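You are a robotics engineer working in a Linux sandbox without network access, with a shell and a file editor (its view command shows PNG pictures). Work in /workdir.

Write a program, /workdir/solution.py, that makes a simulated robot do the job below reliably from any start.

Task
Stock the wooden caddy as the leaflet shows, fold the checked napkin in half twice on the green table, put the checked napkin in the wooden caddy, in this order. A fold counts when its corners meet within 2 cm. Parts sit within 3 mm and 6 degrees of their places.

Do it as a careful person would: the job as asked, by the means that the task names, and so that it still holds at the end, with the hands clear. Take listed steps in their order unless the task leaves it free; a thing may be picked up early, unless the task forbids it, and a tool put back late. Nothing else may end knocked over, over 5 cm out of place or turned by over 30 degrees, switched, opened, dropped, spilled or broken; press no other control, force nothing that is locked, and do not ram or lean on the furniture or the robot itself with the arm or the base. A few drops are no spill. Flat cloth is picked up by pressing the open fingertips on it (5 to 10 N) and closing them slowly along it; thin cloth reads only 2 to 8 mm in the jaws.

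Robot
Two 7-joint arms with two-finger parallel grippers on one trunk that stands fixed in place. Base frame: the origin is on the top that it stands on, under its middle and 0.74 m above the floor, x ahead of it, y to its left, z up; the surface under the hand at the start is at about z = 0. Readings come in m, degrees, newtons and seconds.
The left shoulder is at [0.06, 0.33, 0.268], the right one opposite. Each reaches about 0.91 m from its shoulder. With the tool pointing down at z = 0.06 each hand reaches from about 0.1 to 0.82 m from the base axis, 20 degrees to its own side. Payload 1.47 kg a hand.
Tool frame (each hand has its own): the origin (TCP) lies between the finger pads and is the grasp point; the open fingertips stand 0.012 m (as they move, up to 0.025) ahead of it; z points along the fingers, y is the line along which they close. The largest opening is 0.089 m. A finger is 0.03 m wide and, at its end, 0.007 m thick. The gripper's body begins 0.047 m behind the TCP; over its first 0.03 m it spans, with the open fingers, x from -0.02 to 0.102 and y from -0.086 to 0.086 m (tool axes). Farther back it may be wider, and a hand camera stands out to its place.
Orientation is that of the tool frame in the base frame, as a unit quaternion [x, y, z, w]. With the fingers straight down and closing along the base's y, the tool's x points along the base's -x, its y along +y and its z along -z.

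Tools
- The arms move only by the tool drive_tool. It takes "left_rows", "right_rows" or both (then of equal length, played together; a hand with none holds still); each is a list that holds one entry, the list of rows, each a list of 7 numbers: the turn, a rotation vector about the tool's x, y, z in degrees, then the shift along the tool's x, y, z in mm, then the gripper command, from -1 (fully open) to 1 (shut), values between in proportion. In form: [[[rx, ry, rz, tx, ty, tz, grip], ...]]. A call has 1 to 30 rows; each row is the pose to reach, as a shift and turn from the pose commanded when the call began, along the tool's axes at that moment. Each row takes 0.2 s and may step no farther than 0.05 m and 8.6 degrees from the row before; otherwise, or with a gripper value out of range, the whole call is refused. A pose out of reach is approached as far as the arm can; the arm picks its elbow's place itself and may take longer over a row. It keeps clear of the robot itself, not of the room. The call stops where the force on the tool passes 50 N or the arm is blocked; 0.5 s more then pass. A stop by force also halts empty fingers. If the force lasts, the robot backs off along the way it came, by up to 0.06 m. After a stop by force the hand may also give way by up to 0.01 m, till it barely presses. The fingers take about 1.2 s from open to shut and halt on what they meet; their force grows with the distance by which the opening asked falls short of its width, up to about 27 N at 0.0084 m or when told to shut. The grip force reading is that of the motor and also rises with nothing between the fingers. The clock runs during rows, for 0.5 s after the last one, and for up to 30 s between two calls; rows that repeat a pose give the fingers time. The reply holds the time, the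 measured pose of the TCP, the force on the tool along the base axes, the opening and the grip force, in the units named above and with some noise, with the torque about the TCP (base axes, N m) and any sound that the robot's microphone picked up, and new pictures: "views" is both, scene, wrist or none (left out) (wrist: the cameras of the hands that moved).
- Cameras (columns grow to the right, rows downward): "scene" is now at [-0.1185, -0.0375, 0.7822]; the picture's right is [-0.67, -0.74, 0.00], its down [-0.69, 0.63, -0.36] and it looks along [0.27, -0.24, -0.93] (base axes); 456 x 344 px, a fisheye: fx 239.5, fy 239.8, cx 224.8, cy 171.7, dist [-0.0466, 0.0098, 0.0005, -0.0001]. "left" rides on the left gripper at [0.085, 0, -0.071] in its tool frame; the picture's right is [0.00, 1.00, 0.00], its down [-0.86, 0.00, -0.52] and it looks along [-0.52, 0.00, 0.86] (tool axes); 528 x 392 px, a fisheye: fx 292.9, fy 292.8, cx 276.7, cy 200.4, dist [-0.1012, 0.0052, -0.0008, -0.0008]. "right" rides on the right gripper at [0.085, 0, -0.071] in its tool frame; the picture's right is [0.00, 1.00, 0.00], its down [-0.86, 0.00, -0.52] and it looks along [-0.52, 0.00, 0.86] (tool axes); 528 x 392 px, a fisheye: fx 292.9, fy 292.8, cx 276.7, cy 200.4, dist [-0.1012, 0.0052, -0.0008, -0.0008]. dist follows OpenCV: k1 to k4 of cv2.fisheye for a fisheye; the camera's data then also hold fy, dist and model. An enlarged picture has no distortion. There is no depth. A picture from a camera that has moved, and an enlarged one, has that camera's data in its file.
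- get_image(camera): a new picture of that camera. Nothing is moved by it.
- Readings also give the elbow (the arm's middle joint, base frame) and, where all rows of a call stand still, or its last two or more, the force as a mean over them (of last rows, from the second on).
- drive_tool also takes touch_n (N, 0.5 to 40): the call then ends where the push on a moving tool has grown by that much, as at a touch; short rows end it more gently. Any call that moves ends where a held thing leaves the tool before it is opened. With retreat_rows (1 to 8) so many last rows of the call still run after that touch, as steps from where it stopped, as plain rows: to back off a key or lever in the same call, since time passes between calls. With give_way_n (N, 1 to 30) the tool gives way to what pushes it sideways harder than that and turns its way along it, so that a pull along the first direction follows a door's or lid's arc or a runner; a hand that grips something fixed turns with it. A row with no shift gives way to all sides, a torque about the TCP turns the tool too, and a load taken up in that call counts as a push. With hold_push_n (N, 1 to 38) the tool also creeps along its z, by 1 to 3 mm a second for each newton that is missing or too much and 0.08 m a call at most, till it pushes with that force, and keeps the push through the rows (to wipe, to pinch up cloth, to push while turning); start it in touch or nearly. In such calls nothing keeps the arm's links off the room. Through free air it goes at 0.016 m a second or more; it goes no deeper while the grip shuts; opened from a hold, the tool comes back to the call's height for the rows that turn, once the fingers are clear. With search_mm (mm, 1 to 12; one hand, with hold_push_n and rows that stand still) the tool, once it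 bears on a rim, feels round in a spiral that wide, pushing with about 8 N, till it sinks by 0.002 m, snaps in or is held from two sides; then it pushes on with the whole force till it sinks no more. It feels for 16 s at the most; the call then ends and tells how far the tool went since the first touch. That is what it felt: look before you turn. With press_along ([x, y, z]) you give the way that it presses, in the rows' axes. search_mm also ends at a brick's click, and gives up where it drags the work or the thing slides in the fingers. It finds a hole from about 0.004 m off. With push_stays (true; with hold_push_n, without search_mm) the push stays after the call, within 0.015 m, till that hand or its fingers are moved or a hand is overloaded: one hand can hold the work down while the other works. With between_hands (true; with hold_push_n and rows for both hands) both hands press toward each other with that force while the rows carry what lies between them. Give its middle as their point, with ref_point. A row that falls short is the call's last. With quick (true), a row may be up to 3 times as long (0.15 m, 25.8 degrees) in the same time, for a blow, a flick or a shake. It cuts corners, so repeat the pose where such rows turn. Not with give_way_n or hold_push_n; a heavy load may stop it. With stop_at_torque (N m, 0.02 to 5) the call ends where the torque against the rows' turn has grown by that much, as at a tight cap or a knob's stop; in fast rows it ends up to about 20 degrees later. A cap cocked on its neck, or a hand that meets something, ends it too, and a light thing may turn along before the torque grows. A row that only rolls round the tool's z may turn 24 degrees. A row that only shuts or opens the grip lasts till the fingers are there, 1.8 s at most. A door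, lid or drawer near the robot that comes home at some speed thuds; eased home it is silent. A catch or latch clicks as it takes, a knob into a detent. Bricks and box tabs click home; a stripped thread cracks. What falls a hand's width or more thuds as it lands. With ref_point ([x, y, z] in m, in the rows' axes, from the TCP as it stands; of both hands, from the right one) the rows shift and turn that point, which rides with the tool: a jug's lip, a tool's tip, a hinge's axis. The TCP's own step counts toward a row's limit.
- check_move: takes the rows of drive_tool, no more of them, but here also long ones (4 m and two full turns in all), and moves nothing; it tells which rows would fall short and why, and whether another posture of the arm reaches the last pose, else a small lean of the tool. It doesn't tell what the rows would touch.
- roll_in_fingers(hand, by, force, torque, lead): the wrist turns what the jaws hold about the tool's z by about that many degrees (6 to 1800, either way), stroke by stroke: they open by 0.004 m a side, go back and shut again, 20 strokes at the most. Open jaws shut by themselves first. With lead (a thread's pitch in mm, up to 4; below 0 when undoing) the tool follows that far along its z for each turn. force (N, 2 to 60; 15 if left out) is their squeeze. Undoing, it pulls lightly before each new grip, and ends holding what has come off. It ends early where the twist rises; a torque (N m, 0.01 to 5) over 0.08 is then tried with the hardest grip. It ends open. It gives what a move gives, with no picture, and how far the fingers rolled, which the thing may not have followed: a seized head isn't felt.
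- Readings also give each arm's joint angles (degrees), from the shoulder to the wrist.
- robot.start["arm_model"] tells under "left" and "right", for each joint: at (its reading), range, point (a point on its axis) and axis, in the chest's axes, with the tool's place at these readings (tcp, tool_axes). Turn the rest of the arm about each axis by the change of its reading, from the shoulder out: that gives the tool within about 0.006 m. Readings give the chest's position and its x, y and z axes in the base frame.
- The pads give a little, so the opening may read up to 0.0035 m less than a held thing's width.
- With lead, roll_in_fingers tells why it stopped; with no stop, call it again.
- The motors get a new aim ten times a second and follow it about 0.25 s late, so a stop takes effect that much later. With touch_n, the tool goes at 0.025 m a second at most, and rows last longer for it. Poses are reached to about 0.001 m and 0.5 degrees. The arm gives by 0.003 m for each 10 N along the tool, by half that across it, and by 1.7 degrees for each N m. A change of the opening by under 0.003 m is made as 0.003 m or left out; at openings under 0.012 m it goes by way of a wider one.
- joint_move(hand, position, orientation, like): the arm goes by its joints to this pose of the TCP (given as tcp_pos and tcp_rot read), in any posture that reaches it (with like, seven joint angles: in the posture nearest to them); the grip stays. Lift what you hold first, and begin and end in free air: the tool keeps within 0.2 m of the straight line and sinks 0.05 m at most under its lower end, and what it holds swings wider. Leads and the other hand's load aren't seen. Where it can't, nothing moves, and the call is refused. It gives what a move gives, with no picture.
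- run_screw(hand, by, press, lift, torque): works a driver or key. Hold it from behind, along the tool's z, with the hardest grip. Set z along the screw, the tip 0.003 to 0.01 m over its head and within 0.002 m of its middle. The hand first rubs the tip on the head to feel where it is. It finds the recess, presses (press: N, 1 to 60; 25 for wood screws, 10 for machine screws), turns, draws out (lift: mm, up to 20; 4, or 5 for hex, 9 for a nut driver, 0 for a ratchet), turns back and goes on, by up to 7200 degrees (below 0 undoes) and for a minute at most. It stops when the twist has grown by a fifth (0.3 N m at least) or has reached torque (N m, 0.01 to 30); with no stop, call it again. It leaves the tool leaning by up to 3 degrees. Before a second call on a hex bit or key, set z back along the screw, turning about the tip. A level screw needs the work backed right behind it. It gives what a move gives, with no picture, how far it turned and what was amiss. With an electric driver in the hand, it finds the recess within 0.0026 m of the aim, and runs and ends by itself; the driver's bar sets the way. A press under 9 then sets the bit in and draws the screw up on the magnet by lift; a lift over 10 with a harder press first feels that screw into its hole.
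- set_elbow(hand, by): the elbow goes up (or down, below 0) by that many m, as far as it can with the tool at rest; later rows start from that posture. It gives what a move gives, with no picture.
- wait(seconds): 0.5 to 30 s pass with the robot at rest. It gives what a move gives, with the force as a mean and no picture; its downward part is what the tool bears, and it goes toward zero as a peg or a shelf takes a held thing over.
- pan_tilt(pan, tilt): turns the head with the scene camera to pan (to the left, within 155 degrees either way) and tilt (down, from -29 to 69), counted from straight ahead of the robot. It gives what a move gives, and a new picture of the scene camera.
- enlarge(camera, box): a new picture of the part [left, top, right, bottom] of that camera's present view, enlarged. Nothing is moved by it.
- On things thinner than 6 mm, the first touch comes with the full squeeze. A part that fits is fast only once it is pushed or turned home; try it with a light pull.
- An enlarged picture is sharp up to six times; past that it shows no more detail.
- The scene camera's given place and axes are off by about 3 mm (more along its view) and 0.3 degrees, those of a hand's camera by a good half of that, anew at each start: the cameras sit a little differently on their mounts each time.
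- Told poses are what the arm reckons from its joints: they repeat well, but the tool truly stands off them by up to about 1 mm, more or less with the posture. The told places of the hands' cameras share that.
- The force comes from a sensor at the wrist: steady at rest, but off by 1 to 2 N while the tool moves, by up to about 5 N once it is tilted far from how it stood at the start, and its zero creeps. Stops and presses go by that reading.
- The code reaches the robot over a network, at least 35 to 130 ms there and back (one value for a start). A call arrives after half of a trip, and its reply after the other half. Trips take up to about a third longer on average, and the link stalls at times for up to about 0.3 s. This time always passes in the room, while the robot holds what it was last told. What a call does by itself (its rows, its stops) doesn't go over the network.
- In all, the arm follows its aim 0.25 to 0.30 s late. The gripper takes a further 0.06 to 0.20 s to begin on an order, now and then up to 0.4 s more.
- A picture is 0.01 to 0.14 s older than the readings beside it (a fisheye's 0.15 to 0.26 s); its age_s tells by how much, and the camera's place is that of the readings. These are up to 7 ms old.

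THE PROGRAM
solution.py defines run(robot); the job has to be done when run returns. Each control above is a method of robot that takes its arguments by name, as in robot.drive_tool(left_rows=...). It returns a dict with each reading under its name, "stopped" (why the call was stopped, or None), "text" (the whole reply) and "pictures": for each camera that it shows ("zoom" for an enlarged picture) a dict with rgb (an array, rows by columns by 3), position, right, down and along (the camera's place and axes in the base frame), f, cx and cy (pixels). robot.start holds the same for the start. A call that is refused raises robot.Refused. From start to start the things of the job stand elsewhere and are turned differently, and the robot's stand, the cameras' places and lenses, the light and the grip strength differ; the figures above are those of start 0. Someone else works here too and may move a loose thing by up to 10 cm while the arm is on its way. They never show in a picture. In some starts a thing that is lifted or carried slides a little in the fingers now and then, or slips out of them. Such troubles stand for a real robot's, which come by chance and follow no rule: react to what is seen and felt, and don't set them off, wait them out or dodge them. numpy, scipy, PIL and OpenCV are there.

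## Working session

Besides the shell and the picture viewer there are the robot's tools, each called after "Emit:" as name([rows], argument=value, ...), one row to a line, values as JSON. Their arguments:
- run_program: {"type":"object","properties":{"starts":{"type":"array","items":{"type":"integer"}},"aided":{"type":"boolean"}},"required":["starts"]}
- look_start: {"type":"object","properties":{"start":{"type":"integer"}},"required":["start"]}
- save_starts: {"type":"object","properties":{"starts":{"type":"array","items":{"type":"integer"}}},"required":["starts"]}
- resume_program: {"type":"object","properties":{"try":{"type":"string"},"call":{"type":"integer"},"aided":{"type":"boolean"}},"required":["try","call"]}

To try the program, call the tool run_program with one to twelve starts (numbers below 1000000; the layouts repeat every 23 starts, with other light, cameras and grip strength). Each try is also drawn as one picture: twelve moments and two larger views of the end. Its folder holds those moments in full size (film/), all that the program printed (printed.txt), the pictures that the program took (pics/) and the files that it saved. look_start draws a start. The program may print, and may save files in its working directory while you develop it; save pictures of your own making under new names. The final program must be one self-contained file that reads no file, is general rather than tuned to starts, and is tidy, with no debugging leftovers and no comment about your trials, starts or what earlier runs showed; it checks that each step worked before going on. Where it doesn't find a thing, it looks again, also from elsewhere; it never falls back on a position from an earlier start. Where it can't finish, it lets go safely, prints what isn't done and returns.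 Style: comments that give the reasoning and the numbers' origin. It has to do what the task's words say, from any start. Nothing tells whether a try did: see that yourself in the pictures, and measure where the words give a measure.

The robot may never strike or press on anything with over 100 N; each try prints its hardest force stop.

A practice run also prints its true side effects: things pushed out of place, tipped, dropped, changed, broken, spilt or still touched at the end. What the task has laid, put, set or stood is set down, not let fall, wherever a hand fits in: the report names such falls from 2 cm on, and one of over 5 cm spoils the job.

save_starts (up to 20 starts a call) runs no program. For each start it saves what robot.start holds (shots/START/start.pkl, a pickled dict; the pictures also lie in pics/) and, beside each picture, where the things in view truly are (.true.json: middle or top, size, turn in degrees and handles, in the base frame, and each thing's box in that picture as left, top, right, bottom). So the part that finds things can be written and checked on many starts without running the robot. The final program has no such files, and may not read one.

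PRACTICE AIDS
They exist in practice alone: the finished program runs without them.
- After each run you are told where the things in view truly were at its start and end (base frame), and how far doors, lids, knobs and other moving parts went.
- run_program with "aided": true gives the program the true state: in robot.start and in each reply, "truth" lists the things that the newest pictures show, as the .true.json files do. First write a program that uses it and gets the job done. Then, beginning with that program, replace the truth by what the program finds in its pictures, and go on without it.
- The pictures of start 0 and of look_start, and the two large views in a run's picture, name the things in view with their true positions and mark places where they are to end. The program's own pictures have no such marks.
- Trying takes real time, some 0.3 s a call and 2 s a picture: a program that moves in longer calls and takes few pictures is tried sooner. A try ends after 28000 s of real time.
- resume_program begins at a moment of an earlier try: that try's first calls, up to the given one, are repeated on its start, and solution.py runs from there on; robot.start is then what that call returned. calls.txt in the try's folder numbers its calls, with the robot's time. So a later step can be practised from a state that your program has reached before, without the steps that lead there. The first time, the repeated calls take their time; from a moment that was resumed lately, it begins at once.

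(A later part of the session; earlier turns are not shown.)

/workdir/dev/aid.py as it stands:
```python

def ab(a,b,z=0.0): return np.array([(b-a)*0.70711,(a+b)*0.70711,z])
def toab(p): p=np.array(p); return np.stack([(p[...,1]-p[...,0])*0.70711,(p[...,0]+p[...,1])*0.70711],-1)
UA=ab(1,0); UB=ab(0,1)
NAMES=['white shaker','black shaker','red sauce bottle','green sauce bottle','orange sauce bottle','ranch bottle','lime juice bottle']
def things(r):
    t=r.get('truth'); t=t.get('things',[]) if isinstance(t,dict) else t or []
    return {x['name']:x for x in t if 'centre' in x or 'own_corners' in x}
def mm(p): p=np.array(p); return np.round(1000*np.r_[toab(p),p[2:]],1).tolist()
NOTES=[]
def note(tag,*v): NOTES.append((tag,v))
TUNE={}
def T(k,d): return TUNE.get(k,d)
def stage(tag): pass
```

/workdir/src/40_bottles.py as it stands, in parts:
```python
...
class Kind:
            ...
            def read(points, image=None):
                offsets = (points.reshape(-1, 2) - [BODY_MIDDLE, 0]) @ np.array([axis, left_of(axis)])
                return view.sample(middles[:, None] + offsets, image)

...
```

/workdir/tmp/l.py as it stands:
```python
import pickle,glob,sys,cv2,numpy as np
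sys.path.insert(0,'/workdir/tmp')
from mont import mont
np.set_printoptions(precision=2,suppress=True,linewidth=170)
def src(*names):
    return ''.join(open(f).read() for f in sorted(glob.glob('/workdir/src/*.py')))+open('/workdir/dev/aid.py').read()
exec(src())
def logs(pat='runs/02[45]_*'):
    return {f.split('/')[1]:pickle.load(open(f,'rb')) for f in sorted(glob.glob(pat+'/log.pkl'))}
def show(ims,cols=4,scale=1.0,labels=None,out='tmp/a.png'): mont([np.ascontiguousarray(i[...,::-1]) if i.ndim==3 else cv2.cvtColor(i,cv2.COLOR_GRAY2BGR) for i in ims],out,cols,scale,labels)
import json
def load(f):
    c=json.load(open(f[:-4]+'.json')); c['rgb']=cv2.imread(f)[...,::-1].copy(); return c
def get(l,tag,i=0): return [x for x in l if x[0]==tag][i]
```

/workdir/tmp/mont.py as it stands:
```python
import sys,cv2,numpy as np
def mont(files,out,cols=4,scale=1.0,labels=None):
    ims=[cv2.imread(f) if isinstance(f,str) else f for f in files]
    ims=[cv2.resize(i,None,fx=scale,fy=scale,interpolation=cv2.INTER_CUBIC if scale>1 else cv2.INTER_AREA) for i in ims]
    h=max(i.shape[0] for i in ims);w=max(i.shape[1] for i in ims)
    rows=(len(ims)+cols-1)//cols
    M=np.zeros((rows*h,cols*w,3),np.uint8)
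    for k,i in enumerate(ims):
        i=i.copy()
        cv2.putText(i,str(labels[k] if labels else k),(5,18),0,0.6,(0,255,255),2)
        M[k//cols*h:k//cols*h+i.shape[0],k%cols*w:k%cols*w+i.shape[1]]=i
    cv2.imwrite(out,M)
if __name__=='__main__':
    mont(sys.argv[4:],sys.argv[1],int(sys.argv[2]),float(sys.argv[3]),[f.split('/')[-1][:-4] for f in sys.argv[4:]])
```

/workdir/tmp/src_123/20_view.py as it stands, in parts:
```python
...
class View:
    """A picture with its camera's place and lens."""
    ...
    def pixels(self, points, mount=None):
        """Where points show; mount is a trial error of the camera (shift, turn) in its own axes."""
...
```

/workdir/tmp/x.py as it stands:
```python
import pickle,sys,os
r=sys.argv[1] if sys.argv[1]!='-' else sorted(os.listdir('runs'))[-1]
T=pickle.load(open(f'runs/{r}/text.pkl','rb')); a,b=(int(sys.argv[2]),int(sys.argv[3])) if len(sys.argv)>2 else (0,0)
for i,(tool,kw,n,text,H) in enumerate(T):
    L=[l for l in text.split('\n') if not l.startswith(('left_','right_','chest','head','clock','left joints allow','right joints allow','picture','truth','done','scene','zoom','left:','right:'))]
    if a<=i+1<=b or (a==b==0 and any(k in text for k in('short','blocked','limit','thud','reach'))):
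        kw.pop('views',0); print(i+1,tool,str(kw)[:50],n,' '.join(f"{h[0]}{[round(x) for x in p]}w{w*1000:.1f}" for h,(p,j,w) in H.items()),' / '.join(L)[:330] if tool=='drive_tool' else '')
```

Emit:
run_program(starts=[188,193,194,195,196,197,178,177], aided=true)

```text
start 188: the program ran to its end; ended at 120 s after 82 calls; force stops 0; side effects: none; picture: runs/139_start188/film.png
truly, at the start (base frame, m): white shaker middle [0.717, -0.297, 0.048], turned 135.0 degrees; black shaker middle [0.674, -0.419, 0.048], turned 135.0 degrees; red sauce bottle middle [0.552, -0.462, 0.055], turned 135.0 degrees; green sauce bottle middle [0.729, -0.364, 0.055], turned 135.0 degrees; orange sauce bottle middle [0.607, -0.407, 0.055], turned 135.0 degrees; ranch bottle middle [0.662, -0.352, 0.055], turned 135.0 degrees; lime juice bottle middle [0.619, -0.474, 0.055], turned 135.0 degrees; checked napkin middle [0.194, 0.027, 0.014], its own corners [[0.247, 0.031, 0.001], [0.231, -0.055, 0.004], [0.12, -0.092, 0.001], [0.168, 0.155, 0.001]], 35% lying open; green table top [0.214, -0.26, 0.0], turned 135.0 degrees; wooden caddy top [0.508, -0.227, 0.006], turned 135.0 degrees; wooden caddy middle [0.486, -0.249, 0.015], turned 135.0 degrees; bottle board middle [0.654, -0.399, 0.004], turned 135.0 degrees; table caddy leaflet middle [0.186, -0.633, 0.133], turned 132.0 degrees
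truly, at the end (base frame, m): white shaker middle [0.479, -0.425, 0.048], turned 134.0 degrees; black shaker middle [0.668, -0.445, 0.023], turned 166.0 degrees; red sauce bottle middle [0.552, -0.462, 0.055], turned 135.0 degrees; green sauce bottle middle [0.729, -0.364, 0.055], turned 135.0 degrees; orange sauce bottle middle [0.607, -0.407, 0.055], turned 135.0 degrees; ranch bottle middle [0.662, -0.352, 0.055], turned 135.0 degrees; lime juice bottle middle [0.619, -0.474, 0.055], turned 135.0 degrees; checked napkin middle [0.194, 0.027, 0.014], its own corners [[0.247, 0.031, 0.001], [0.231, -0.055, 0.004], [0.12, -0.092, 0.001], [0.168, 0.155, 0.001]], 35% lying open; green table top [0.214, -0.26, 0.0], turned 135.0 degrees; wooden caddy top [0.508, -0.227, 0.006], turned 135.0 degrees; bottle board middle [0.654, -0.399, 0.004], turned 135.0 degrees; wooden caddy middle [0.486, -0.249, 0.015], turned 135.0 degrees; soup bowl middle [0.368, 0.679, 0.194], turned -135.0 degrees
IN0@33 DROP 1 41 Rpepp0.11 
 L pepp 0.66 -759,169 174 [-787,158,23 t90] 
 L pepp 0.64 -721,113 -58 [-787,158,23 t90] 
 L pepp 0.67 -770,161 -170 [-787,158,23 t90] 
 L pepp 0.73 -711,112 124 [-787,158,23 t90] 
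 L pepp 0.70 -754,123 -34 [-787,158,23 t90] 
 L pepp 0.69 -756,126 -44 [-787,158,23 t90] 
 L pepp 0.52 -678,226 -132 [-787,158,23 t90] 
 L pepp 0.65 -762,146 -104 [-787,158,23 t90] TROUBLE I can't find the pepper standing anywhere elb-267@13 real 157

start 193: the program ran to its end; ended at 343 s after 235 calls; force stops 0; side effects: none; picture: runs/139_start193/film.png
truly, at the start (base frame, m): white shaker middle [0.717, -0.297, 0.048], turned 135.0 degrees; black shaker middle [0.674, -0.419, 0.048], turned 135.0 degrees; red sauce bottle middle [0.552, -0.462, 0.055], turned 135.0 degrees; green sauce bottle middle [0.729, -0.364, 0.055], turned 135.0 degrees; orange sauce bottle middle [0.607, -0.407, 0.055], turned 135.0 degrees; ranch bottle middle [0.662, -0.352, 0.055], turned 135.0 degrees; lime juice bottle middle [0.619, -0.474, 0.055], turned 135.0 degrees; checked napkin middle [0.194, 0.027, 0.014], its own corners [[0.247, 0.031, 0.001], [0.231, -0.055, 0.004], [0.12, -0.092, 0.001], [0.168, 0.155, 0.001]], 35% lying open; green table top [0.214, -0.26, 0.0], turned 135.0 degrees; wooden caddy top [0.508, -0.227, 0.006], turned 135.0 degrees; table caddy leaflet middle [0.329, -0.606, 0.133], turned 120.0 degrees; wooden caddy middle [0.486, -0.249, 0.015], turned 135.0 degrees; bottle board middle [0.654, -0.399, 0.004], turned 135.0 degrees
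truly, at the end (base frame, m): white shaker middle [0.479, -0.425, 0.048], turned 135.0 degrees; black shaker middle [0.451, -0.397, 0.048], turned 134.0 degrees; red sauce bottle middle [0.423, -0.368, 0.055], turned 135.0 degrees; green sauce bottle middle [0.394, -0.341, 0.055], turned 134.0 degrees; orange sauce bottle middle [0.367, -0.312, 0.055], turned 128.0 degrees; ranch bottle middle [0.338, -0.284, 0.055], turned 78.0 degrees; lime juice bottle middle [0.309, -0.256, 0.055], turned 122.0 degrees; checked napkin middle [0.194, 0.027, 0.014], its own corners [[0.247, 0.031, 0.001], [0.231, -0.055, 0.004], [0.12, -0.092, 0.001], [0.168, 0.155, 0.001]], 35% lying open; green table top [0.214, -0.26, 0.0], turned 135.0 degrees; wooden caddy top [0.508, -0.227, 0.006], turned 135.0 degrees; wooden caddy middle [0.486, -0.249, 0.015], turned 135.0 degrees; table caddy leaflet middle [0.329, -0.606, 0.133], turned 120.0 degrees; bottle board middle [0.654, -0.399, 0.004], turned 135.0 degrees; soup bowl middle [0.368, 0.679, 0.194], turned -135.0 degrees
IN0@33 search IN1@52 IN2@70 short@71 search IN3@89 DROP 4 97 IN4@118 DROP 5 126 Rranc0.00 
 L ranc 0.93 -734,109 176 [-726,101,23 t90] 
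 L ranc 0.79 -734,111 178 [-726,101,23 t90] 
 L ranc 0.88 -735,111 178 [-726,101,23 t90] 
 L ranc 0.98 -457,248 -136 [-459,236,21 t90] IN5@206 DROP 6 214 IN6@235 elb-344@227 real 418

start 194: the program ran to its end; ended at 528 s after 352 calls; force stops 0; side effects: none; picture: runs/139_start194/film.png
truly, at the start (base frame, m): white shaker middle [0.717, -0.297, 0.048], turned 135.0 degrees; black shaker middle [0.674, -0.419, 0.048], turned 135.0 degrees; red sauce bottle middle [0.552, -0.462, 0.055], turned 135.0 degrees; green sauce bottle middle [0.729, -0.364, 0.055], turned 135.0 degrees; orange sauce bottle middle [0.607, -0.407, 0.055], turned 135.0 degrees; ranch bottle middle [0.662, -0.352, 0.055], turned 135.0 degrees; lime juice bottle middle [0.619, -0.474, 0.055], turned 135.0 degrees; checked napkin middle [0.194, 0.027, 0.014], its own corners [[0.247, 0.031, 0.001], [0.231, -0.056, 0.004], [0.12, -0.092, 0.001], [0.168, 0.155, 0.001]], 35% lying open; green table top [0.214, -0.26, 0.0], turned 135.0 degrees; wooden caddy top [0.508, -0.227, 0.006], turned 135.0 degrees; table caddy leaflet middle [0.296, -0.539, 0.133], turned 148.0 degrees; wooden caddy middle [0.486, -0.249, 0.015], turned 135.0 degrees; bottle board middle [0.654, -0.4, 0.004], turned 135.0 degrees
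truly, at the end (base frame, m): white shaker middle [0.478, -0.425, 0.048], turned 136.0 degrees; black shaker middle [0.45, -0.397, 0.048], turned 135.0 degrees; red sauce bottle middle [0.422, -0.369, 0.055], turned 55.0 degrees; green sauce bottle middle [0.393, -0.34, 0.055], turned 135.0 degrees; orange sauce bottle middle [0.364, -0.313, 0.055], turned 82.0 degrees; ranch bottle middle [0.335, -0.284, 0.055], turned -10.0 degrees; lime juice bottle middle [0.308, -0.256, 0.055], turned 135.0 degrees; checked napkin middle [0.194, 0.027, 0.014], its own corners [[0.247, 0.031, 0.001], [0.231, -0.056, 0.004], [0.12, -0.092, 0.001], [0.168, 0.155, 0.001]], 35% lying open; green table top [0.214, -0.26, 0.0], turned 135.0 degrees; wooden caddy top [0.506, -0.227, 0.006], turned 135.0 degrees; wooden caddy middle [0.484, -0.249, 0.015], turned 135.0 degrees; table caddy leaflet middle [0.296, -0.539, 0.133], turned 148.0 degrees; bottle board middle [0.654, -0.4, 0.004], turned 135.0 degrees; soup bowl middle [0.368, 0.679, 0.194], turned -135.0 degrees
IN0@33 search IN1@52 DROP 2 60 Rhot 0.24 
 L hot  0.96 -772,62 -46 [-786,64,23 t90] 
 L hot  1.00 -771,64 -48 [-786,64,23 t90] 
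 L hot  0.95 -459,250 -136 [-459,234,21 t90] IN2@146 short@147 IN3@164 DROP 4 172 Rsmok0.04 Rsmok0.07 
 L smok 0.99 -748,83 -104 [-756,71,23 t90] 
 L smok 1.00 -748,83 -104 [-756,71,23 t90] 
 L smok 0.82 -459,252 -138 [-459,236,21 t90] IN4@243 DROP 5 251 
 L ranc 0.87 -735,163 8 [-745,175,23 t90] 
 L ranc 0.83 -735,166 8 [-745,175,23 t90] 
 L ranc 0.99 -459,250 -136 [-459,236,21 t90] search IN5@325 IN6@352 elb-339@344 real 642

start 195: the program ran to its end; ended at 297 s after 233 calls; force stops 23, the hardest at 96 N; side effects: none; picture: runs/139_start195/film.png
truly, at the start (base frame, m): white shaker middle [0.717, -0.297, 0.048], turned 135.0 degrees; black shaker middle [0.674, -0.419, 0.048], turned 135.0 degrees; red sauce bottle middle [0.552, -0.462, 0.055], turned 135.0 degrees; green sauce bottle middle [0.729, -0.364, 0.055], turned 135.0 degrees; orange sauce bottle middle [0.607, -0.407, 0.055], turned 135.0 degrees; ranch bottle middle [0.662, -0.352, 0.055], turned 135.0 degrees; lime juice bottle middle [0.619, -0.474, 0.055], turned 135.0 degrees; checked napkin middle [0.194, 0.027, 0.014], its own corners [[0.247, 0.031, 0.001], [0.231, -0.055, 0.004], [0.12, -0.092, 0.001], [0.168, 0.155, 0.001]], 35% lying open; green table top [0.214, -0.26, 0.0], turned 135.0 degrees; wooden caddy top [0.508, -0.227, 0.006], turned 135.0 degrees; table caddy leaflet middle [0.293, -0.552, 0.133], turned 147.0 degrees; wooden caddy middle [0.486, -0.249, 0.015], turned 135.0 degrees; bottle board middle [0.654, -0.399, 0.004], turned 135.0 degrees
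truly, at the end (base frame, m): white shaker middle [0.48, -0.426, 0.048], turned 123.0 degrees; black shaker middle [0.779, -0.528, 0.015], turned -21.0 degrees; red sauce bottle middle [0.552, -0.462, 0.055], turned 135.0 degrees; green sauce bottle middle [0.729, -0.364, 0.055], turned 135.0 degrees; orange sauce bottle middle [0.607, -0.407, 0.055], turned 135.0 degrees; ranch bottle middle [0.662, -0.352, 0.055], turned 135.0 degrees; lime juice bottle middle [0.619, -0.474, 0.055], turned 135.0 degrees; checked napkin middle [0.194, 0.027, 0.014], its own corners [[0.247, 0.031, 0.001], [0.231, -0.055, 0.004], [0.12, -0.092, 0.001], [0.168, 0.155, 0.001]], 35% lying open; green table top [0.214, -0.26, 0.0], turned 135.0 degrees; wooden caddy top [0.508, -0.227, 0.006], turned 135.0 degrees; bottle board middle [0.654, -0.399, 0.004], turned 135.0 degrees; wooden caddy middle [0.486, -0.249, 0.015], turned 135.0 degrees; soup bowl middle [0.368, 0.679, 0.194], turned -135.0 degrees
 t90] 
 L pepp 0.53 -751,166 -134 [-924,178,15 t90] 
 L pepp 0.64 -686,105 20 [-924,178,15 t90] 
 L pepp 0.53 -678,230 -144 [-924,178,15 t90] 
 L pepp 0.73 -915,183 70 [-924,178,15 t90] short@90 
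 L pepp 0.85 -916,186 -114 [-924,178,15 t90] short@94 STOP stopped in row 4 (right hand): the force on the tool passed its limit  short@102 
 L pepp 0.84 -919,185 -114 [-924,178,15 t90] short@106 STOP stopped in row 4 (right hand): the force on the tool passed its limit  short@114 
 L pepp 0.84 -916,184 -110 [-924,178,15 t90] short@118 STOP stopped in row 5 (right hand): the force on the tool passed its limit  short@126 
 L pepp 0.83 -916,186 -114 [-924,178,15 t90] short@130 STOP stopped in row 4 (right hand): the force on the tool passed its limit  short@138 
 L pepp 0.83 -918,186 -114 [-924,178,15 t90] short@142 STOP stopped in row 4 (right hand): the force on the tool passed its limit  short@150 
 L pepp 0.83 -916,185 -108 [-924,178,15 t90] short@154 STOP stopped in row 5 (right hand): the force on the tool passed its limit  STOP stopped in row 1 (right hand): the force on the tool passed its limit  STOP stopped (right hand): the force on the tool passed its limit at 95 N ( short@162 STOP stopped in row 2 (right hand): the force on the tool passed its limit  
 L pepp 0.74 -927,186 -110 [-924,178,15 t90] STOP stopped in row 1 (right hand): the force on the tool passed its limit  short@166 STOP stopped in row 4 (right hand): the force on the tool passed its limit  short@174 
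 L pepp 0.83 -916,186 -108 [-924,178,15 t90] short@178 STOP stopped in row 5 (right hand): the force on the tool passed its limit  STOP stopped (right hand): the force on the tool passed its limit at 95 N ( short@186 STOP stopped in row 1 (right hand): the force on the tool passed its limit  
 L pepp 0.72 -920,185 -114 [-924,178,15 t90] STOP stopped in row 1 (right hand): the force on the tool passed its limit  short@190 STOP stopped in row 4 (right hand): the force on the tool passed its limit  short@198 
 L pepp 0.84 -917,185 -114 [-924,178,15 t90] short@202 STOP stopped in row 5 (right hand): the force on the tool passed its limit  short@210 
 L pepp 0.82 -916,185 -114 [-924,178,15 t90] short@214 STOP stopped in row 5 (right hand): the force on the tool passed its limit  short@222 
 L pepp 0.84 -916,186 -114 [-924,178,15 t90] short@226 STOP stopped in row 5 (right hand): the force on the tool passed its limit  TROUBLE the pepper has fallen over, and I can't stand it up elb-269@13 real 324

start 196: the program ran to its end; ended at 117 s after 82 calls; force stops 0; side effects: none; picture: runs/139_start196/film.png
truly, at the start (base frame, m): white shaker middle [0.717, -0.297, 0.048], turned 135.0 degrees; black shaker middle [0.674, -0.419, 0.048], turned 135.0 degrees; red sauce bottle middle [0.552, -0.462, 0.055], turned 135.0 degrees; green sauce bottle middle [0.729, -0.364, 0.055], turned 135.0 degrees; orange sauce bottle middle [0.607, -0.407, 0.055], turned 135.0 degrees; ranch bottle middle [0.662, -0.352, 0.055], turned 135.0 degrees; lime juice bottle middle [0.619, -0.474, 0.055], turned 135.0 degrees; checked napkin middle [0.194, 0.027, 0.014], its own corners [[0.247, 0.031, 0.001], [0.231, -0.055, 0.004], [0.12, -0.092, 0.001],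 [0.168, 0.155, 0.001]], 35% lying open; green table top [0.214, -0.26, 0.0], turned 135.0 degrees; wooden caddy top [0.508, -0.227, 0.006], turned 135.0 degrees; table caddy leaflet middle [0.359, -0.606, 0.133], turned 116.0 degrees; wooden caddy middle [0.486, -0.249, 0.015], turned 135.0 degrees; bottle board middle [0.654, -0.399, 0.004], turned 135.0 degrees
truly, at the end (base frame, m): white shaker middle [0.479, -0.426, 0.048], turned 135.0 degrees; black shaker middle [0.602, -0.442, 0.023], turned 101.0 degrees; red sauce bottle middle [0.55, -0.463, 0.055], turned 134.0 degrees; green sauce bottle middle [0.729, -0.364, 0.055], turned 135.0 degrees; orange sauce bottle middle [0.607, -0.407, 0.055], turned 135.0 degrees; ranch bottle middle [0.662, -0.352, 0.055], turned 135.0 degrees; lime juice bottle middle [0.619, -0.474, 0.055], turned 135.0 degrees; checked napkin middle [0.194, 0.027, 0.014], its own corners [[0.247, 0.031, 0.001], [0.231, -0.055, 0.004], [0.12, -0.092, 0.001], [0.168, 0.155, 0.001]], 35% lying open; green table top [0.214, -0.26, 0.0], turned 135.0 degrees; wooden caddy top [0.508, -0.227, 0.006], turned 135.0 degrees; bottle board middle [0.654, -0.399, 0.004], turned 135.0 degrees; wooden caddy middle [0.486, -0.249, 0.015], turned 135.0 degrees; table caddy leaflet middle [0.359, -0.606, 0.133], turned 116.0 degrees; soup bowl middle [0.368, 0.679, 0.194], turned -135.0 degrees
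IN0@33 DROP 1 41 Rpepp0.11 
 L pepp 0.66 -691,90 0 [-738,113,23 t90] 
 L pepp 0.71 -758,78 98 [-738,113,23 t90] 
 L pepp 0.68 -762,78 134 [-738,113,23 t90] 
 L pepp 0.66 -696,93 -32 [-738,113,23 t90] 
 L pepp 0.72 -694,118 -70 [-738,113,23 t90] 
 L pepp 0.65 -756,79 118 [-738,113,23 t90] 
 L pepp 0.47 -677,227 -140 [-738,113,23 t90] 
 L pepp 0.63 -744,82 70 [-738,113,23 t90] TROUBLE I can't find the pepper standing anywhere elb-265@13 real 156

start 197: the program ran to its end; ended at 80 s after 56 calls; force stops 0; side effects: caddy salt broken; picture: runs/139_start197/film.png
truly, at the start (base frame, m): white shaker middle [0.717, -0.297, 0.048], turned 135.0 degrees; black shaker middle [0.674, -0.419, 0.048], turned 135.0 degrees; red sauce bottle middle [0.552, -0.462, 0.055], turned 135.0 degrees; green sauce bottle middle [0.729, -0.364, 0.055], turned 135.0 degrees; orange sauce bottle middle [0.607, -0.407, 0.055], turned 135.0 degrees; ranch bottle middle [0.662, -0.352, 0.055], turned 135.0 degrees; lime juice bottle middle [0.619, -0.474, 0.055], turned 135.0 degrees; checked napkin middle [0.194, 0.027, 0.014], its own corners [[0.247, 0.031, 0.001], [0.231, -0.055, 0.004], [0.12, -0.092, 0.001], [0.168, 0.155, 0.001]], 35% lying open; green table top [0.214, -0.26, 0.0], turned 135.0 degrees; wooden caddy top [0.508, -0.227, 0.006], turned 135.0 degrees; table caddy leaflet middle [0.33, -0.631, 0.133], turned 139.0 degrees; wooden caddy middle [0.486, -0.249, 0.015], turned 135.0 degrees; bottle board middle [0.654, -0.399, 0.004], turned 135.0 degrees
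truly, at the end (base frame, m): black shaker middle [0.674, -0.419, 0.048], turned 135.0 degrees; red sauce bottle middle [0.552, -0.462, 0.055], turned 135.0 degrees; green sauce bottle middle [0.729, -0.364, 0.055], turned 135.0 degrees; orange sauce bottle middle [0.607, -0.407, 0.055], turned 135.0 degrees; ranch bottle middle [0.662, -0.352, 0.055], turned 135.0 degrees; lime juice bottle middle [0.619, -0.474, 0.055], turned 135.0 degrees; checked napkin middle [0.194, 0.027, 0.014], its own corners [[0.247, 0.031, 0.001], [0.231, -0.055, 0.004], [0.12, -0.092, 0.001], [0.168, 0.155, 0.001]], 35% lying open; green table top [0.214, -0.26, 0.0], turned 135.0 degrees; wooden caddy top [0.508, -0.227, 0.006], turned 135.0 degrees; bottle board middle [0.654, -0.399, 0.004], turned 135.0 degrees; wooden caddy middle [0.486, -0.249, 0.015], turned 135.0 degrees; table caddy leaflet middle [0.33, -0.631, 0.133], turned 139.0 degrees; soup bowl middle [0.368, 0.679, 0.194], turned -135.0 degrees
DROP 0 23 Rsalt0.05 
 L salt 0.45 -849,388 -24 [-6518,-7435,-60739 t89] 
 L salt 0.44 -618,-123 160 [-6518,-7435,-60739 t89] 
 L salt 0.42 -749,388 -24 [-6518,-7435,-60739 t89] 
 L salt 0.44 -733,-121 -170 [-6518,-7435,-60739 t89] TROUBLE I can't find the salt standing anywhere elb-274@13 real 107

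start 178: the program ran to its end; ended at 119 s after 89 calls; force stops 0; side effects: none; picture: runs/139_start178/film.png
truly, at the start (base frame, m): white shaker middle [0.717, -0.297, 0.048], turned 135.0 degrees; black shaker middle [0.674, -0.419, 0.048], turned 135.0 degrees; red sauce bottle middle [0.552, -0.462, 0.055], turned 135.0 degrees; green sauce bottle middle [0.729, -0.364, 0.055], turned 135.0 degrees; orange sauce bottle middle [0.607, -0.407, 0.055], turned 135.0 degrees; ranch bottle middle [0.662, -0.352, 0.055], turned 135.0 degrees; lime juice bottle middle [0.619, -0.474, 0.055], turned 135.0 degrees; checked napkin middle [0.194, 0.027, 0.014], its own corners [[0.247, 0.031, 0.001], [0.231, -0.055, 0.004], [0.12, -0.092, 0.001], [0.168, 0.155, 0.001]], 35% lying open; green table top [0.214, -0.26, 0.0], turned 135.0 degrees; wooden caddy top [0.508, -0.227, 0.006], turned 135.0 degrees; table caddy leaflet middle [0.272, -0.558, 0.133], turned 147.0 degrees; wooden caddy middle [0.486, -0.249, 0.015], turned 135.0 degrees; bottle board middle [0.654, -0.399, 0.004], turned 135.0 degrees
truly, at the end (base frame, m): white shaker middle [0.479, -0.425, 0.048], turned 125.0 degrees; black shaker middle [0.685, -0.488, 0.018], turned -130.0 degrees; red sauce bottle middle [0.552, -0.462, 0.055], turned 135.0 degrees; green sauce bottle middle [0.729, -0.364, 0.055], turned 135.0 degrees; orange sauce bottle middle [0.607, -0.407, 0.055], turned 135.0 degrees; ranch bottle middle [0.662, -0.352, 0.055], turned 135.0 degrees; lime juice bottle middle [0.619, -0.474, 0.055], turned 135.0 degrees; checked napkin middle [0.194, 0.027, 0.014], its own corners [[0.247, 0.031, 0.001], [0.231, -0.055, 0.004], [0.12, -0.092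, 0.001], [0.168, 0.155, 0.001]], 35% lying open; green table top [0.214, -0.26, 0.0], turned 135.0 degrees; wooden caddy top [0.508, -0.227, 0.006], turned 135.0 degrees; bottle board middle [0.654, -0.399, 0.004], turned 135.0 degrees; wooden caddy middle [0.486, -0.249, 0.015], turned 135.0 degrees; soup bowl middle [0.368, 0.679, 0.194], turned -135.0 degrees; table caddy leaflet middle [0.272, -0.558, 0.133], turned 147.0 degrees
DROP 0 23 IN0@48 DROP 1 56 Rpepp0.09 
 L pepp 0.68 -827,140 140 [-829,139,18 t98] 
 L pepp 0.60 -733,97 -120 [-829,139,18 t98] 
 L pepp 0.64 -781,150 174 [-829,139,18 t98] 
 L pepp 0.66 -684,102 20 [-829,139,18 t98] 
 L pepp 0.55 -678,226 -140 [-829,139,18 t98] 
 L pepp 0.60 -828,138 138 [-829,139,18 t98] TROUBLE I can't find the pepper standing anywhere elb-260@13 real 154

start 177: the program ran to its end; ended at 474 s after 305 calls; force stops 0; side effects: none; picture: runs/139_start177/film.png
truly, at the start (base frame, m): white shaker middle [0.717, -0.297, 0.048], turned 135.0 degrees; black shaker middle [0.674, -0.419, 0.048], turned 135.0 degrees; red sauce bottle middle [0.552, -0.462, 0.055], turned 135.0 degrees; green sauce bottle middle [0.729, -0.364, 0.055], turned 135.0 degrees; orange sauce bottle middle [0.607, -0.407, 0.055], turned 135.0 degrees; ranch bottle middle [0.662, -0.352, 0.055], turned 135.0 degrees; lime juice bottle middle [0.619, -0.474, 0.055], turned 135.0 degrees; checked napkin middle [0.194, 0.027, 0.014], its own corners [[0.247, 0.031, 0.001], [0.231, -0.055, 0.004], [0.12, -0.092, 0.001], [0.168, 0.155, 0.001]], 35% lying open; green table top [0.214, -0.26, 0.0], turned 135.0 degrees; wooden caddy top [0.508, -0.227, 0.006], turned 135.0 degrees; table caddy leaflet middle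 [0.292, -0.649, 0.133], turned 134.0 degrees; wooden caddy middle [0.486, -0.249, 0.015], turned 135.0 degrees
truly, at the end (base frame, m): white shaker middle [0.477, -0.426, 0.048], turned 135.0 degrees; black shaker middle [0.45, -0.398, 0.048], turned 135.0 degrees; red sauce bottle middle [0.421, -0.369, 0.055], turned -81.0 degrees; green sauce bottle middle [0.392, -0.341, 0.055], turned 129.0 degrees; orange sauce bottle middle [0.363, -0.313, 0.055], turned 135.0 degrees; ranch bottle middle [0.336, -0.285, 0.055], turned 135.0 degrees; lime juice bottle middle [0.307, -0.258, 0.055], turned -11.0 degrees; checked napkin middle [0.194, 0.027, 0.014], its own corners [[0.247, 0.031, 0.001], [0.231, -0.055, 0.004], [0.12, -0.092, 0.001], [0.168, 0.155, 0.001]], 35% lying open; green table top [0.214, -0.26, 0.0], turned 135.0 degrees; wooden caddy top [0.505, -0.227, 0.006], turned 135.0 degrees; wooden caddy middle [0.483, -0.249, 0.015], turned 135.0 degrees; table caddy leaflet middle [0.292, -0.649, 0.133], turned 134.0 degrees; bottle board middle [0.654, -0.399, 0.004], turned 135.0 degrees; soup bowl middle [0.368, 0.679, 0.194], turned -135.0 degrees
IN0@33 IN1@51 DROP 2 59 Rhot 0.14 Rhot 0.23 
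 L hot  0.82 -701,94 76 [-697,106,23 t90] 
 L hot  0.87 -701,94 78 [-697,106,23 t90] 
 L hot  0.89 -703,94 80 [-697,106,23 t90] 
 L hot  0.83 -461,255 -138 [-460,240,21 t90] IN2@157 short@158 DROP 3 165 short@169 short@173 IN3@190 search IN4@209 IN5@227 DROP 6 235 Rlime0.16 Rlime0.19 
 L lime 0.89 -604,269 6 [-614,276,21 t90] 
 L lime 0.96 -460,253 -138 [-459,238,21 t90] search IN6@305 elb-337@296 real 594
```

```bash
cd /workdir && python3 tmp/x.py 139_start195 86 104 | cut -c1-330; cat > tmp/a3.py <<'EOF'
exec(open('tmp/l.py').read())
ims=[];lab=[];D=[]
for r in ('139_start188','139_start196','139_start178','139_start195','138_start195','138_start194'):
    L,N=pickle.load(open(f'runs/{r}/log.pkl','rb')); n=0
    for i,(c,p,t,h) in enumerate(L):
        x=t.get(NAMES[1])
        if c=='right' and x and x['tilt']>20 and n<5 and h['right'][0][2]>0.19:
            v=View(p); u=v.pixels(x['centre']).astype(int)
            if not(20<u[1]<330 and 20<u[0]<500): continue
            im=cv2.copyMakeBorder(p['rgb'],80,80,80,80,0)[u[1]:u[1]+160,u[0]:u[0]+160]
            ims.append(cv2.resize(np.clip(im*1.5,0,255).astype(np.uint8),(240,240))); lab.append(f'{r[-3:]} {i}'); n+=1
    while n<5: ims.append(np.zeros((240,240,3),np.uint8)); lab.append(''); n+=1
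show(ims,5,1,lab)
EOF
python3 tmp/a3.py
```

```text
86 drive_tool {} [13] l[-42, 467, 380]w88.7 r[-719, 160, 281]w54.2 
87 get_image {'camera': 'right'} [] l[-42, 467, 380]w88.7 r[-719, 160, 281]w54.2 
88 drive_tool {} [2] l[-42, 467, 380]w88.7 r[-718, 160, 204]w54.2 
89 joint_move {'hand': 'right', 'position': [0.6403634719496654, [] l[-42, 467, 380]w88.7 r[-793, 112, 205]w54.2 
90 drive_tool {} [7] l[-42, 467, 380]w88.7 r[-884, 152, 204]w54.2 right hand out of reach, approached as far as the arm can: row 3 (row 3: the arm is stretched; short by 0.013 m and 0.0 degrees)
91 get_image {'camera': 'right'} [] l[-42, 467, 380]w88.7 r[-884, 152, 204]w54.2 
92 drive_tool {} [1] l[-42, 467, 380]w88.7 r[-884, 152, 206]w54.9 
93 joint_move {'hand': 'right', 'position': [0.640726195707382,  [] l[-42, 467, 380]w88.7 r[-793, 112, 205]w54.2 
94 drive_tool {} [7] l[-42, 467, 380]w88.7 r[-890, 178, 181]w30.4 right hand out of reach, approached as far as the arm can: row 3 (row 3: the arm is stretched; short by 0.003 m and 0.0 degrees) / stops so far: 1, the hardest at 92 N / stopped in row 4 (right hand): the force on the tool passed its limit at 92 N (the readings ar
95 drive_tool {'touch_n': 4} [5] l[-42, 467, 380]w88.7 r[-886, 181, 181]w45.3 stops so far: 2, the hardest at 92 N / stopped in row 1 (right hand): the force on the tool passed its limit at 61 N (the readings are from after the stop); the commanded pose is now the measured one
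96 drive_tool {} [1] l[-42, 467, 380]w88.7 r[-885, 180, 182]w45.6 stops so far: 2, the hardest at 92 N
97 drive_tool {} [1] l[-42, 467, 380]w88.7 r[-888, 179, 187]w0.0 stops so far: 2, the hardest at 92 N
98 drive_tool {} [1] l[-42, 467, 380]w88.7 r[-886, 179, 182]w44.3 stops so far: 2, the hardest at 92 N
99 drive_tool {} [1] l[-42, 467, 380]w88.7 r[-886, 179, 182]w44.3 stops so far: 2, the hardest at 92 N
100 drive_tool {} [1] l[-42, 467, 380]w88.7 r[-885, 183, 203]w45.6 stops so far: 2, the hardest at 92 N
101 joint_move {'hand': 'right', 'position': [0.640726195707382,  [] l[-42, 467, 380]w88.7 r[-793, 113, 204]w47.7 
102 drive_tool {} [7] l[-42, 467, 380]w88.7 r[-883, 153, 205]w47.7 right hand out of reach, approached as far as the arm can: row 3 (row 3: the arm is stretched; short by 0.015 m and 0.0 degrees) / stops so far: 2, the hardest at 92 N
103 get_image {'camera': 'right'} [] l[-42, 467, 380]w88.7 r[-883, 153, 205]w47.7 
104 drive_tool {} [1] l[-42, 467, 380]w88.7 r[-883, 153, 205]w47.7 stops so far: 2, the hardest at 92 N
```

View /workdir/tmp/a.png

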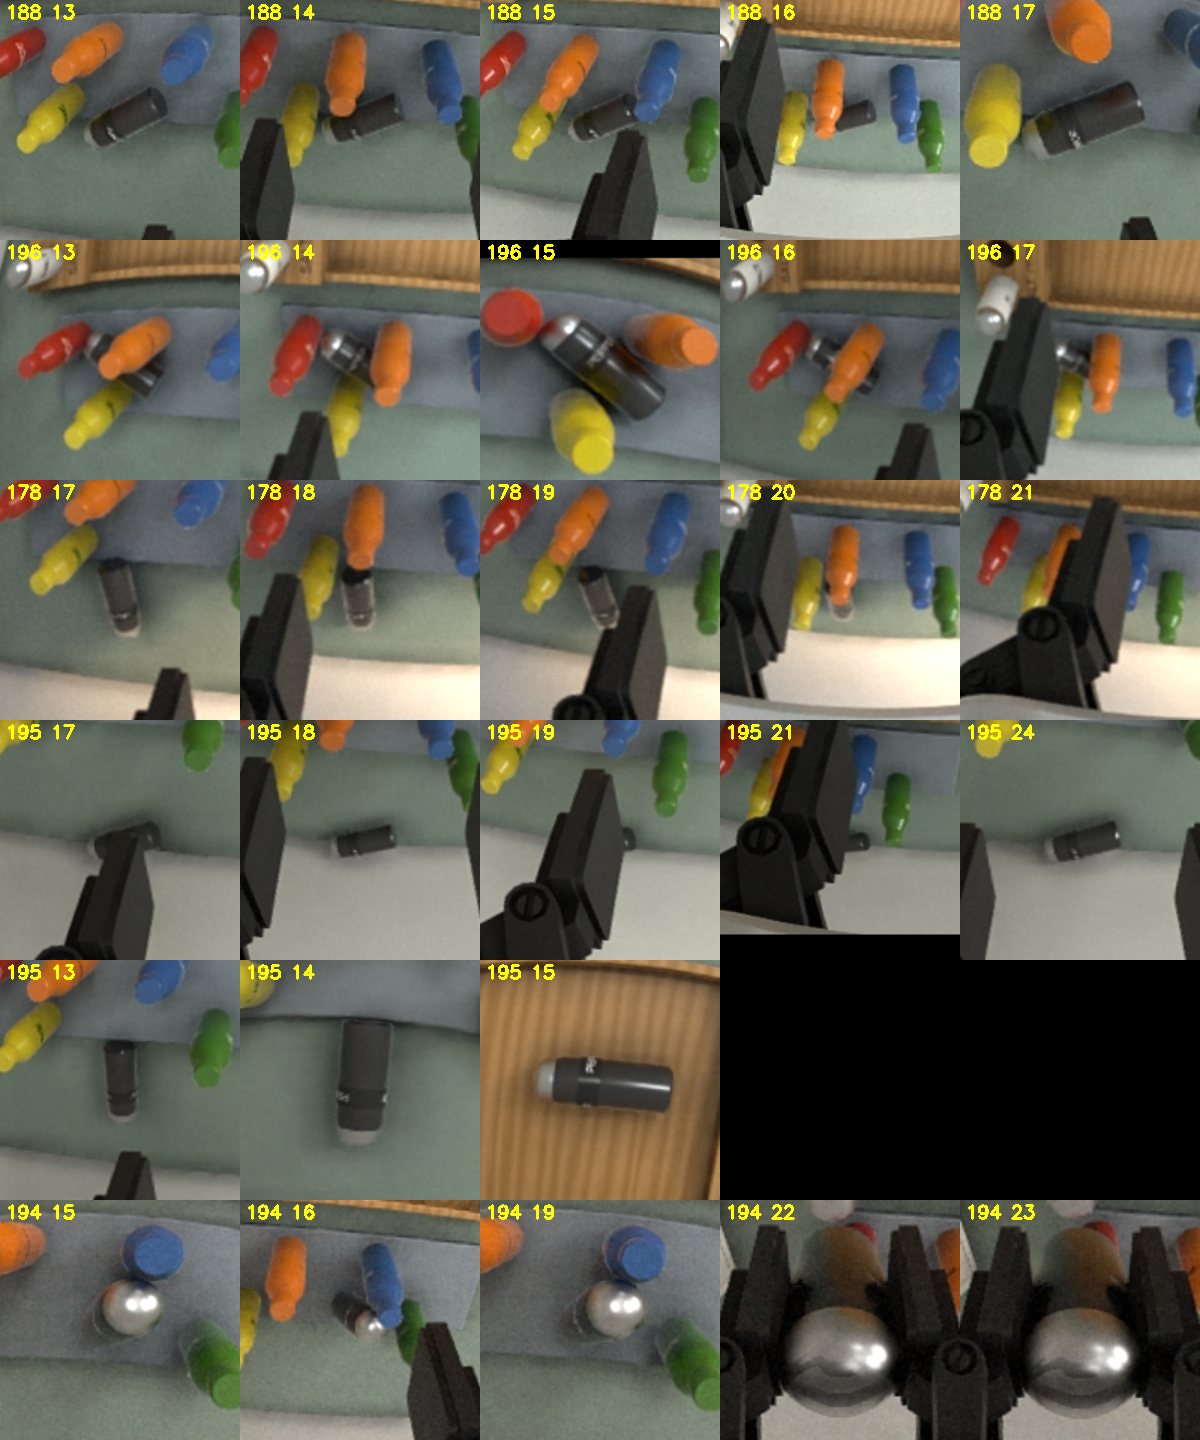

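```bash
cd /workdir && cat build.sh && wc -l src/*.py && cat src/00_head.py src/10_base.py
```

```text
#!/bin/bash
cd /workdir; cat src/*.py | grep -v '# DEV$' > solution.py; python3 -c "import solution"; grep -n "note(\|stage(\|TUNE\|T('" solution.py; awk 'length>125{print "long",NR,length}' solution.py; wc solution.py
   10 src/00_head.py
  175 src/10_base.py
  108 src/20_view.py
  115 src/30_caddy.py
  180 src/40_bottles.py
  309 src/50_stock.py
  148 src/60_cloth.py
   92 src/70_hands.py
  465 src/80_fold.py
   23 src/90_run.py
 1625 total
"""Stocks the caddy, folds the napkin in half twice and lays it in the caddy's tray.

Everything is found in pictures, by laying its known shape on them: the caddy by its row of holes,
each bottle by its outline and colour, the napkin's corners by their pattern of checks.

The napkin starts in a heap. Two hands take the ends of one hem and let it hang flat. A fold is made by
trailing the lower half onto the table, measuring its corners, and bringing the held ones onto them.

Lengths are in metres, angles in degrees, forces in newtons; points are in the base frame.
"""
from contextlib import suppress
from itertools import chain

import cv2
import numpy as np
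from scipy.optimize import least_squares
from scipy.spatial.transform import Rotation as Rot

# ---------------------------------------------------------------------------
# The robot (figures from its data sheet unless said otherwise)
# ---------------------------------------------------------------------------
HANDS = ("left", "right")
SIDE = {"left": 1, "right": -1}
SHOULDER = {"left": np.array([0.06, 0.33, 0.0]), "right": np.array([0.06, -0.33, 0.0])}
MAST = np.zeros(3)     # it carries the head
UP = np.array([0.0, 0.0, 1.0])
FULL_OPEN = 0.089
TIP = 0.025            # nearly shut fingertips stand this far ahead of the TCP
ROW_TURN = 7.5         # degrees a row, under the limit of 8.6


class Trouble(Exception):
    """A step can't be finished; the text says what is wrong."""


def unit(v):
    v = np.asarray(v, float)
    return v / np.linalg.norm(v, axis=-1, keepdims=True)


def at(p, z=0.0):
    """The point p, set to the height z."""
    return np.array([p[0], p[1], z], float)


def way(degrees):
    """Level unit vector with that heading."""
    return np.array([np.cos(np.radians(degrees)), np.sin(np.radians(degrees)), 0.0])


def heading(v):
    return np.degrees(np.arctan2(v[1], v[0]))


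def wrap(degrees):
    return (degrees + 180) % 360 - 180


def left_of(v):
    return np.cross(UP, v)


def apart(p, q):
    """Level distance."""
    return float(np.hypot(p[0] - q[0], p[1] - q[1]))


def down(facing):
    """Fingers straight down; the hand's camera stands behind them and looks along `facing`."""
    return Rot.from_euler("z", heading(facing), degrees=True) * Rot.from_euler("y", 180, degrees=True)


def lean(rot, toward, degrees):
    """That orientation with the hand's body leaning toward a level direction."""
    return Rot.from_rotvec(left_of(unit(toward)) * np.radians(degrees)) * rot


def by_tip(point, rot):
    """Pose of the TCP that puts the fingertips at that point."""
    return np.asarray(point, float) - rot.apply([0, 0, TIP]), rot


class Rig:
    """Moves the arms through poses given in the base frame and keeps the newest readings."""

    def __init__(self, robot):
        self.robot = robot
        self.read = dict(robot.start)
        self.opening = {hand: FULL_OPEN for hand in HANDS}     # as last commanded

    def call(self, tool, **arguments):
        try:
            reply = getattr(self.robot, tool)(**arguments)
        except self.robot.Refused as refusal:
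            raise Trouble(f"the robot refuses a {tool}: {refusal}")
        self.read.update(reply)
        return reply

    def pos(self, hand):
        return np.array(self.read[hand + "_tcp_pos"])

    def rot(self, hand):
        return Rot.from_quat(self.read[hand + "_tcp_rot"])

    def tip(self, hand):
        return self.pos(hand) + self.rot(hand).apply([0, 0, TIP])

    def facing(self, hand):
        return unit(at(self.rot(hand).apply([-1, 0, 0])))

    def width(self, hand):
        return self.read[hand + "_gripper_width"]

    def force(self, hand):
        return np.array(self.read[hand + "_force"])

    def torque(self, hand):
        return np.array(self.read[hand + "_wrist_torque"])

    def play(self, paths, **options):
        """Runs rows of (position, orientation, opening) per hand; returns why it stopped, or None.

        Rows count from the commanded pose. Taking the measured pose for it makes
        each call take out the following error that the one before left."""
        count = max(map(len, paths.values()))
        base = {hand: (self.pos(hand), self.rot(hand)) for hand in paths}
        for first in range(0, count, 30):
            if any(np.linalg.norm(self.pos(hand) - base[hand][0]) > 0.01 for hand in paths):
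                return "a hand doesn't reach its place"     # a row out of reach has ended the call before
            rows = {}
            for hand, path in paths.items():
                part = (path + path[-1:] * (count - len(path)))[first:first + 30]
                origin, back = base[hand][0], base[hand][1].inv()
                rows[hand + "_rows"] = [[np.r_[(back * rot).as_rotvec(degrees=True), 1000 * back.apply(pos - origin),
                                               1 - 2 * opening / FULL_OPEN].tolist() for pos, rot, opening in part]]
                base[hand], self.opening[hand] = part[-1][:2], part[-1][2]
            stopped = self.call("drive_tool", views="none", **rows, **options)["stopped"]
            if stopped:
                return stopped
        return None

    def move(self, routes, step=0.04, opening=None, rest=0, **options):
        """Takes the hands in step along straight lines through their lists of (position, orientation)."""
        paths = {hand: [] for hand in routes}
        now = {hand: (self.pos(hand), self.rot(hand)) for hand in routes}
        for goals in zip(*routes.values()):
            legs = {hand: (pos - now[hand][0], (now[hand][1].inv() * rot).as_rotvec())
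                    for hand, (pos, rot) in zip(routes, goals)}
            count = max(int(max(np.linalg.norm(shift) / step, np.degrees(np.linalg.norm(turn)) / ROW_TURN)) + 1
                        for shift, turn in legs.values())
            for hand, (shift, turn) in legs.items():
                paths[hand] += [(now[hand][0] + shift * part, now[hand][1] * Rot.from_rotvec(turn * part),
                                 self.opening[hand] if opening is None else opening)
                                for part in np.arange(1, count + 1) / count]
            now = dict(zip(routes, goals))
        return self.play({hand: path + path[-1:] * rest for hand, path in paths.items()}, **options)

    def go(self, hand, pos, rot=None, **options):
        return self.move({hand: [(pos, self.rot(hand) if rot is None else rot)]}, **options)

    def shift(self, hands, by, **options):
        return self.move({hand: [(self.pos(hand) + by, self.rot(hand))] for hand in hands}, **options)

    def stay(self, hand, rows=1, opening=None, **options):
        opening = self.opening[hand] if opening is None else opening
        return self.play({hand: [(self.pos(hand), self.rot(hand), opening)] * rows}, **options)

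    @staticmethod
    def wrist_angle(hand, pos, facing):
        """The last joint's angle with the tool down and the elbow straight above the arm's line."""
        return wrap(SIDE[hand] * (heading(facing) - heading(pos - SHOULDER[hand]) - 180))

    def swing(self, hand, pos, facing, aside=0):
        """A move by the joints into the elbow-up posture, which unwinds the wrist if need be.

        Straight moves let the elbow drift, at last into a joint's end. `aside` turns it outward, in degrees."""
        like = [aside - SIDE[hand] * heading(pos - SHOULDER[hand]), 10, -aside, 110, 0, 60,
                self.wrist_angle(hand, pos, facing)]
        return self.call("joint_move", hand=hand, position=pos.tolist(), like=[float(a) for a in like],
                         orientation=down(facing).as_quat().tolist())["stopped"]

    def raise_elbows(self):
        """Undoes that drift with the tools at rest, as when they hold cloth."""
        for hand in HANDS:
            self.call("set_elbow", hand=hand, by=0.1)
```

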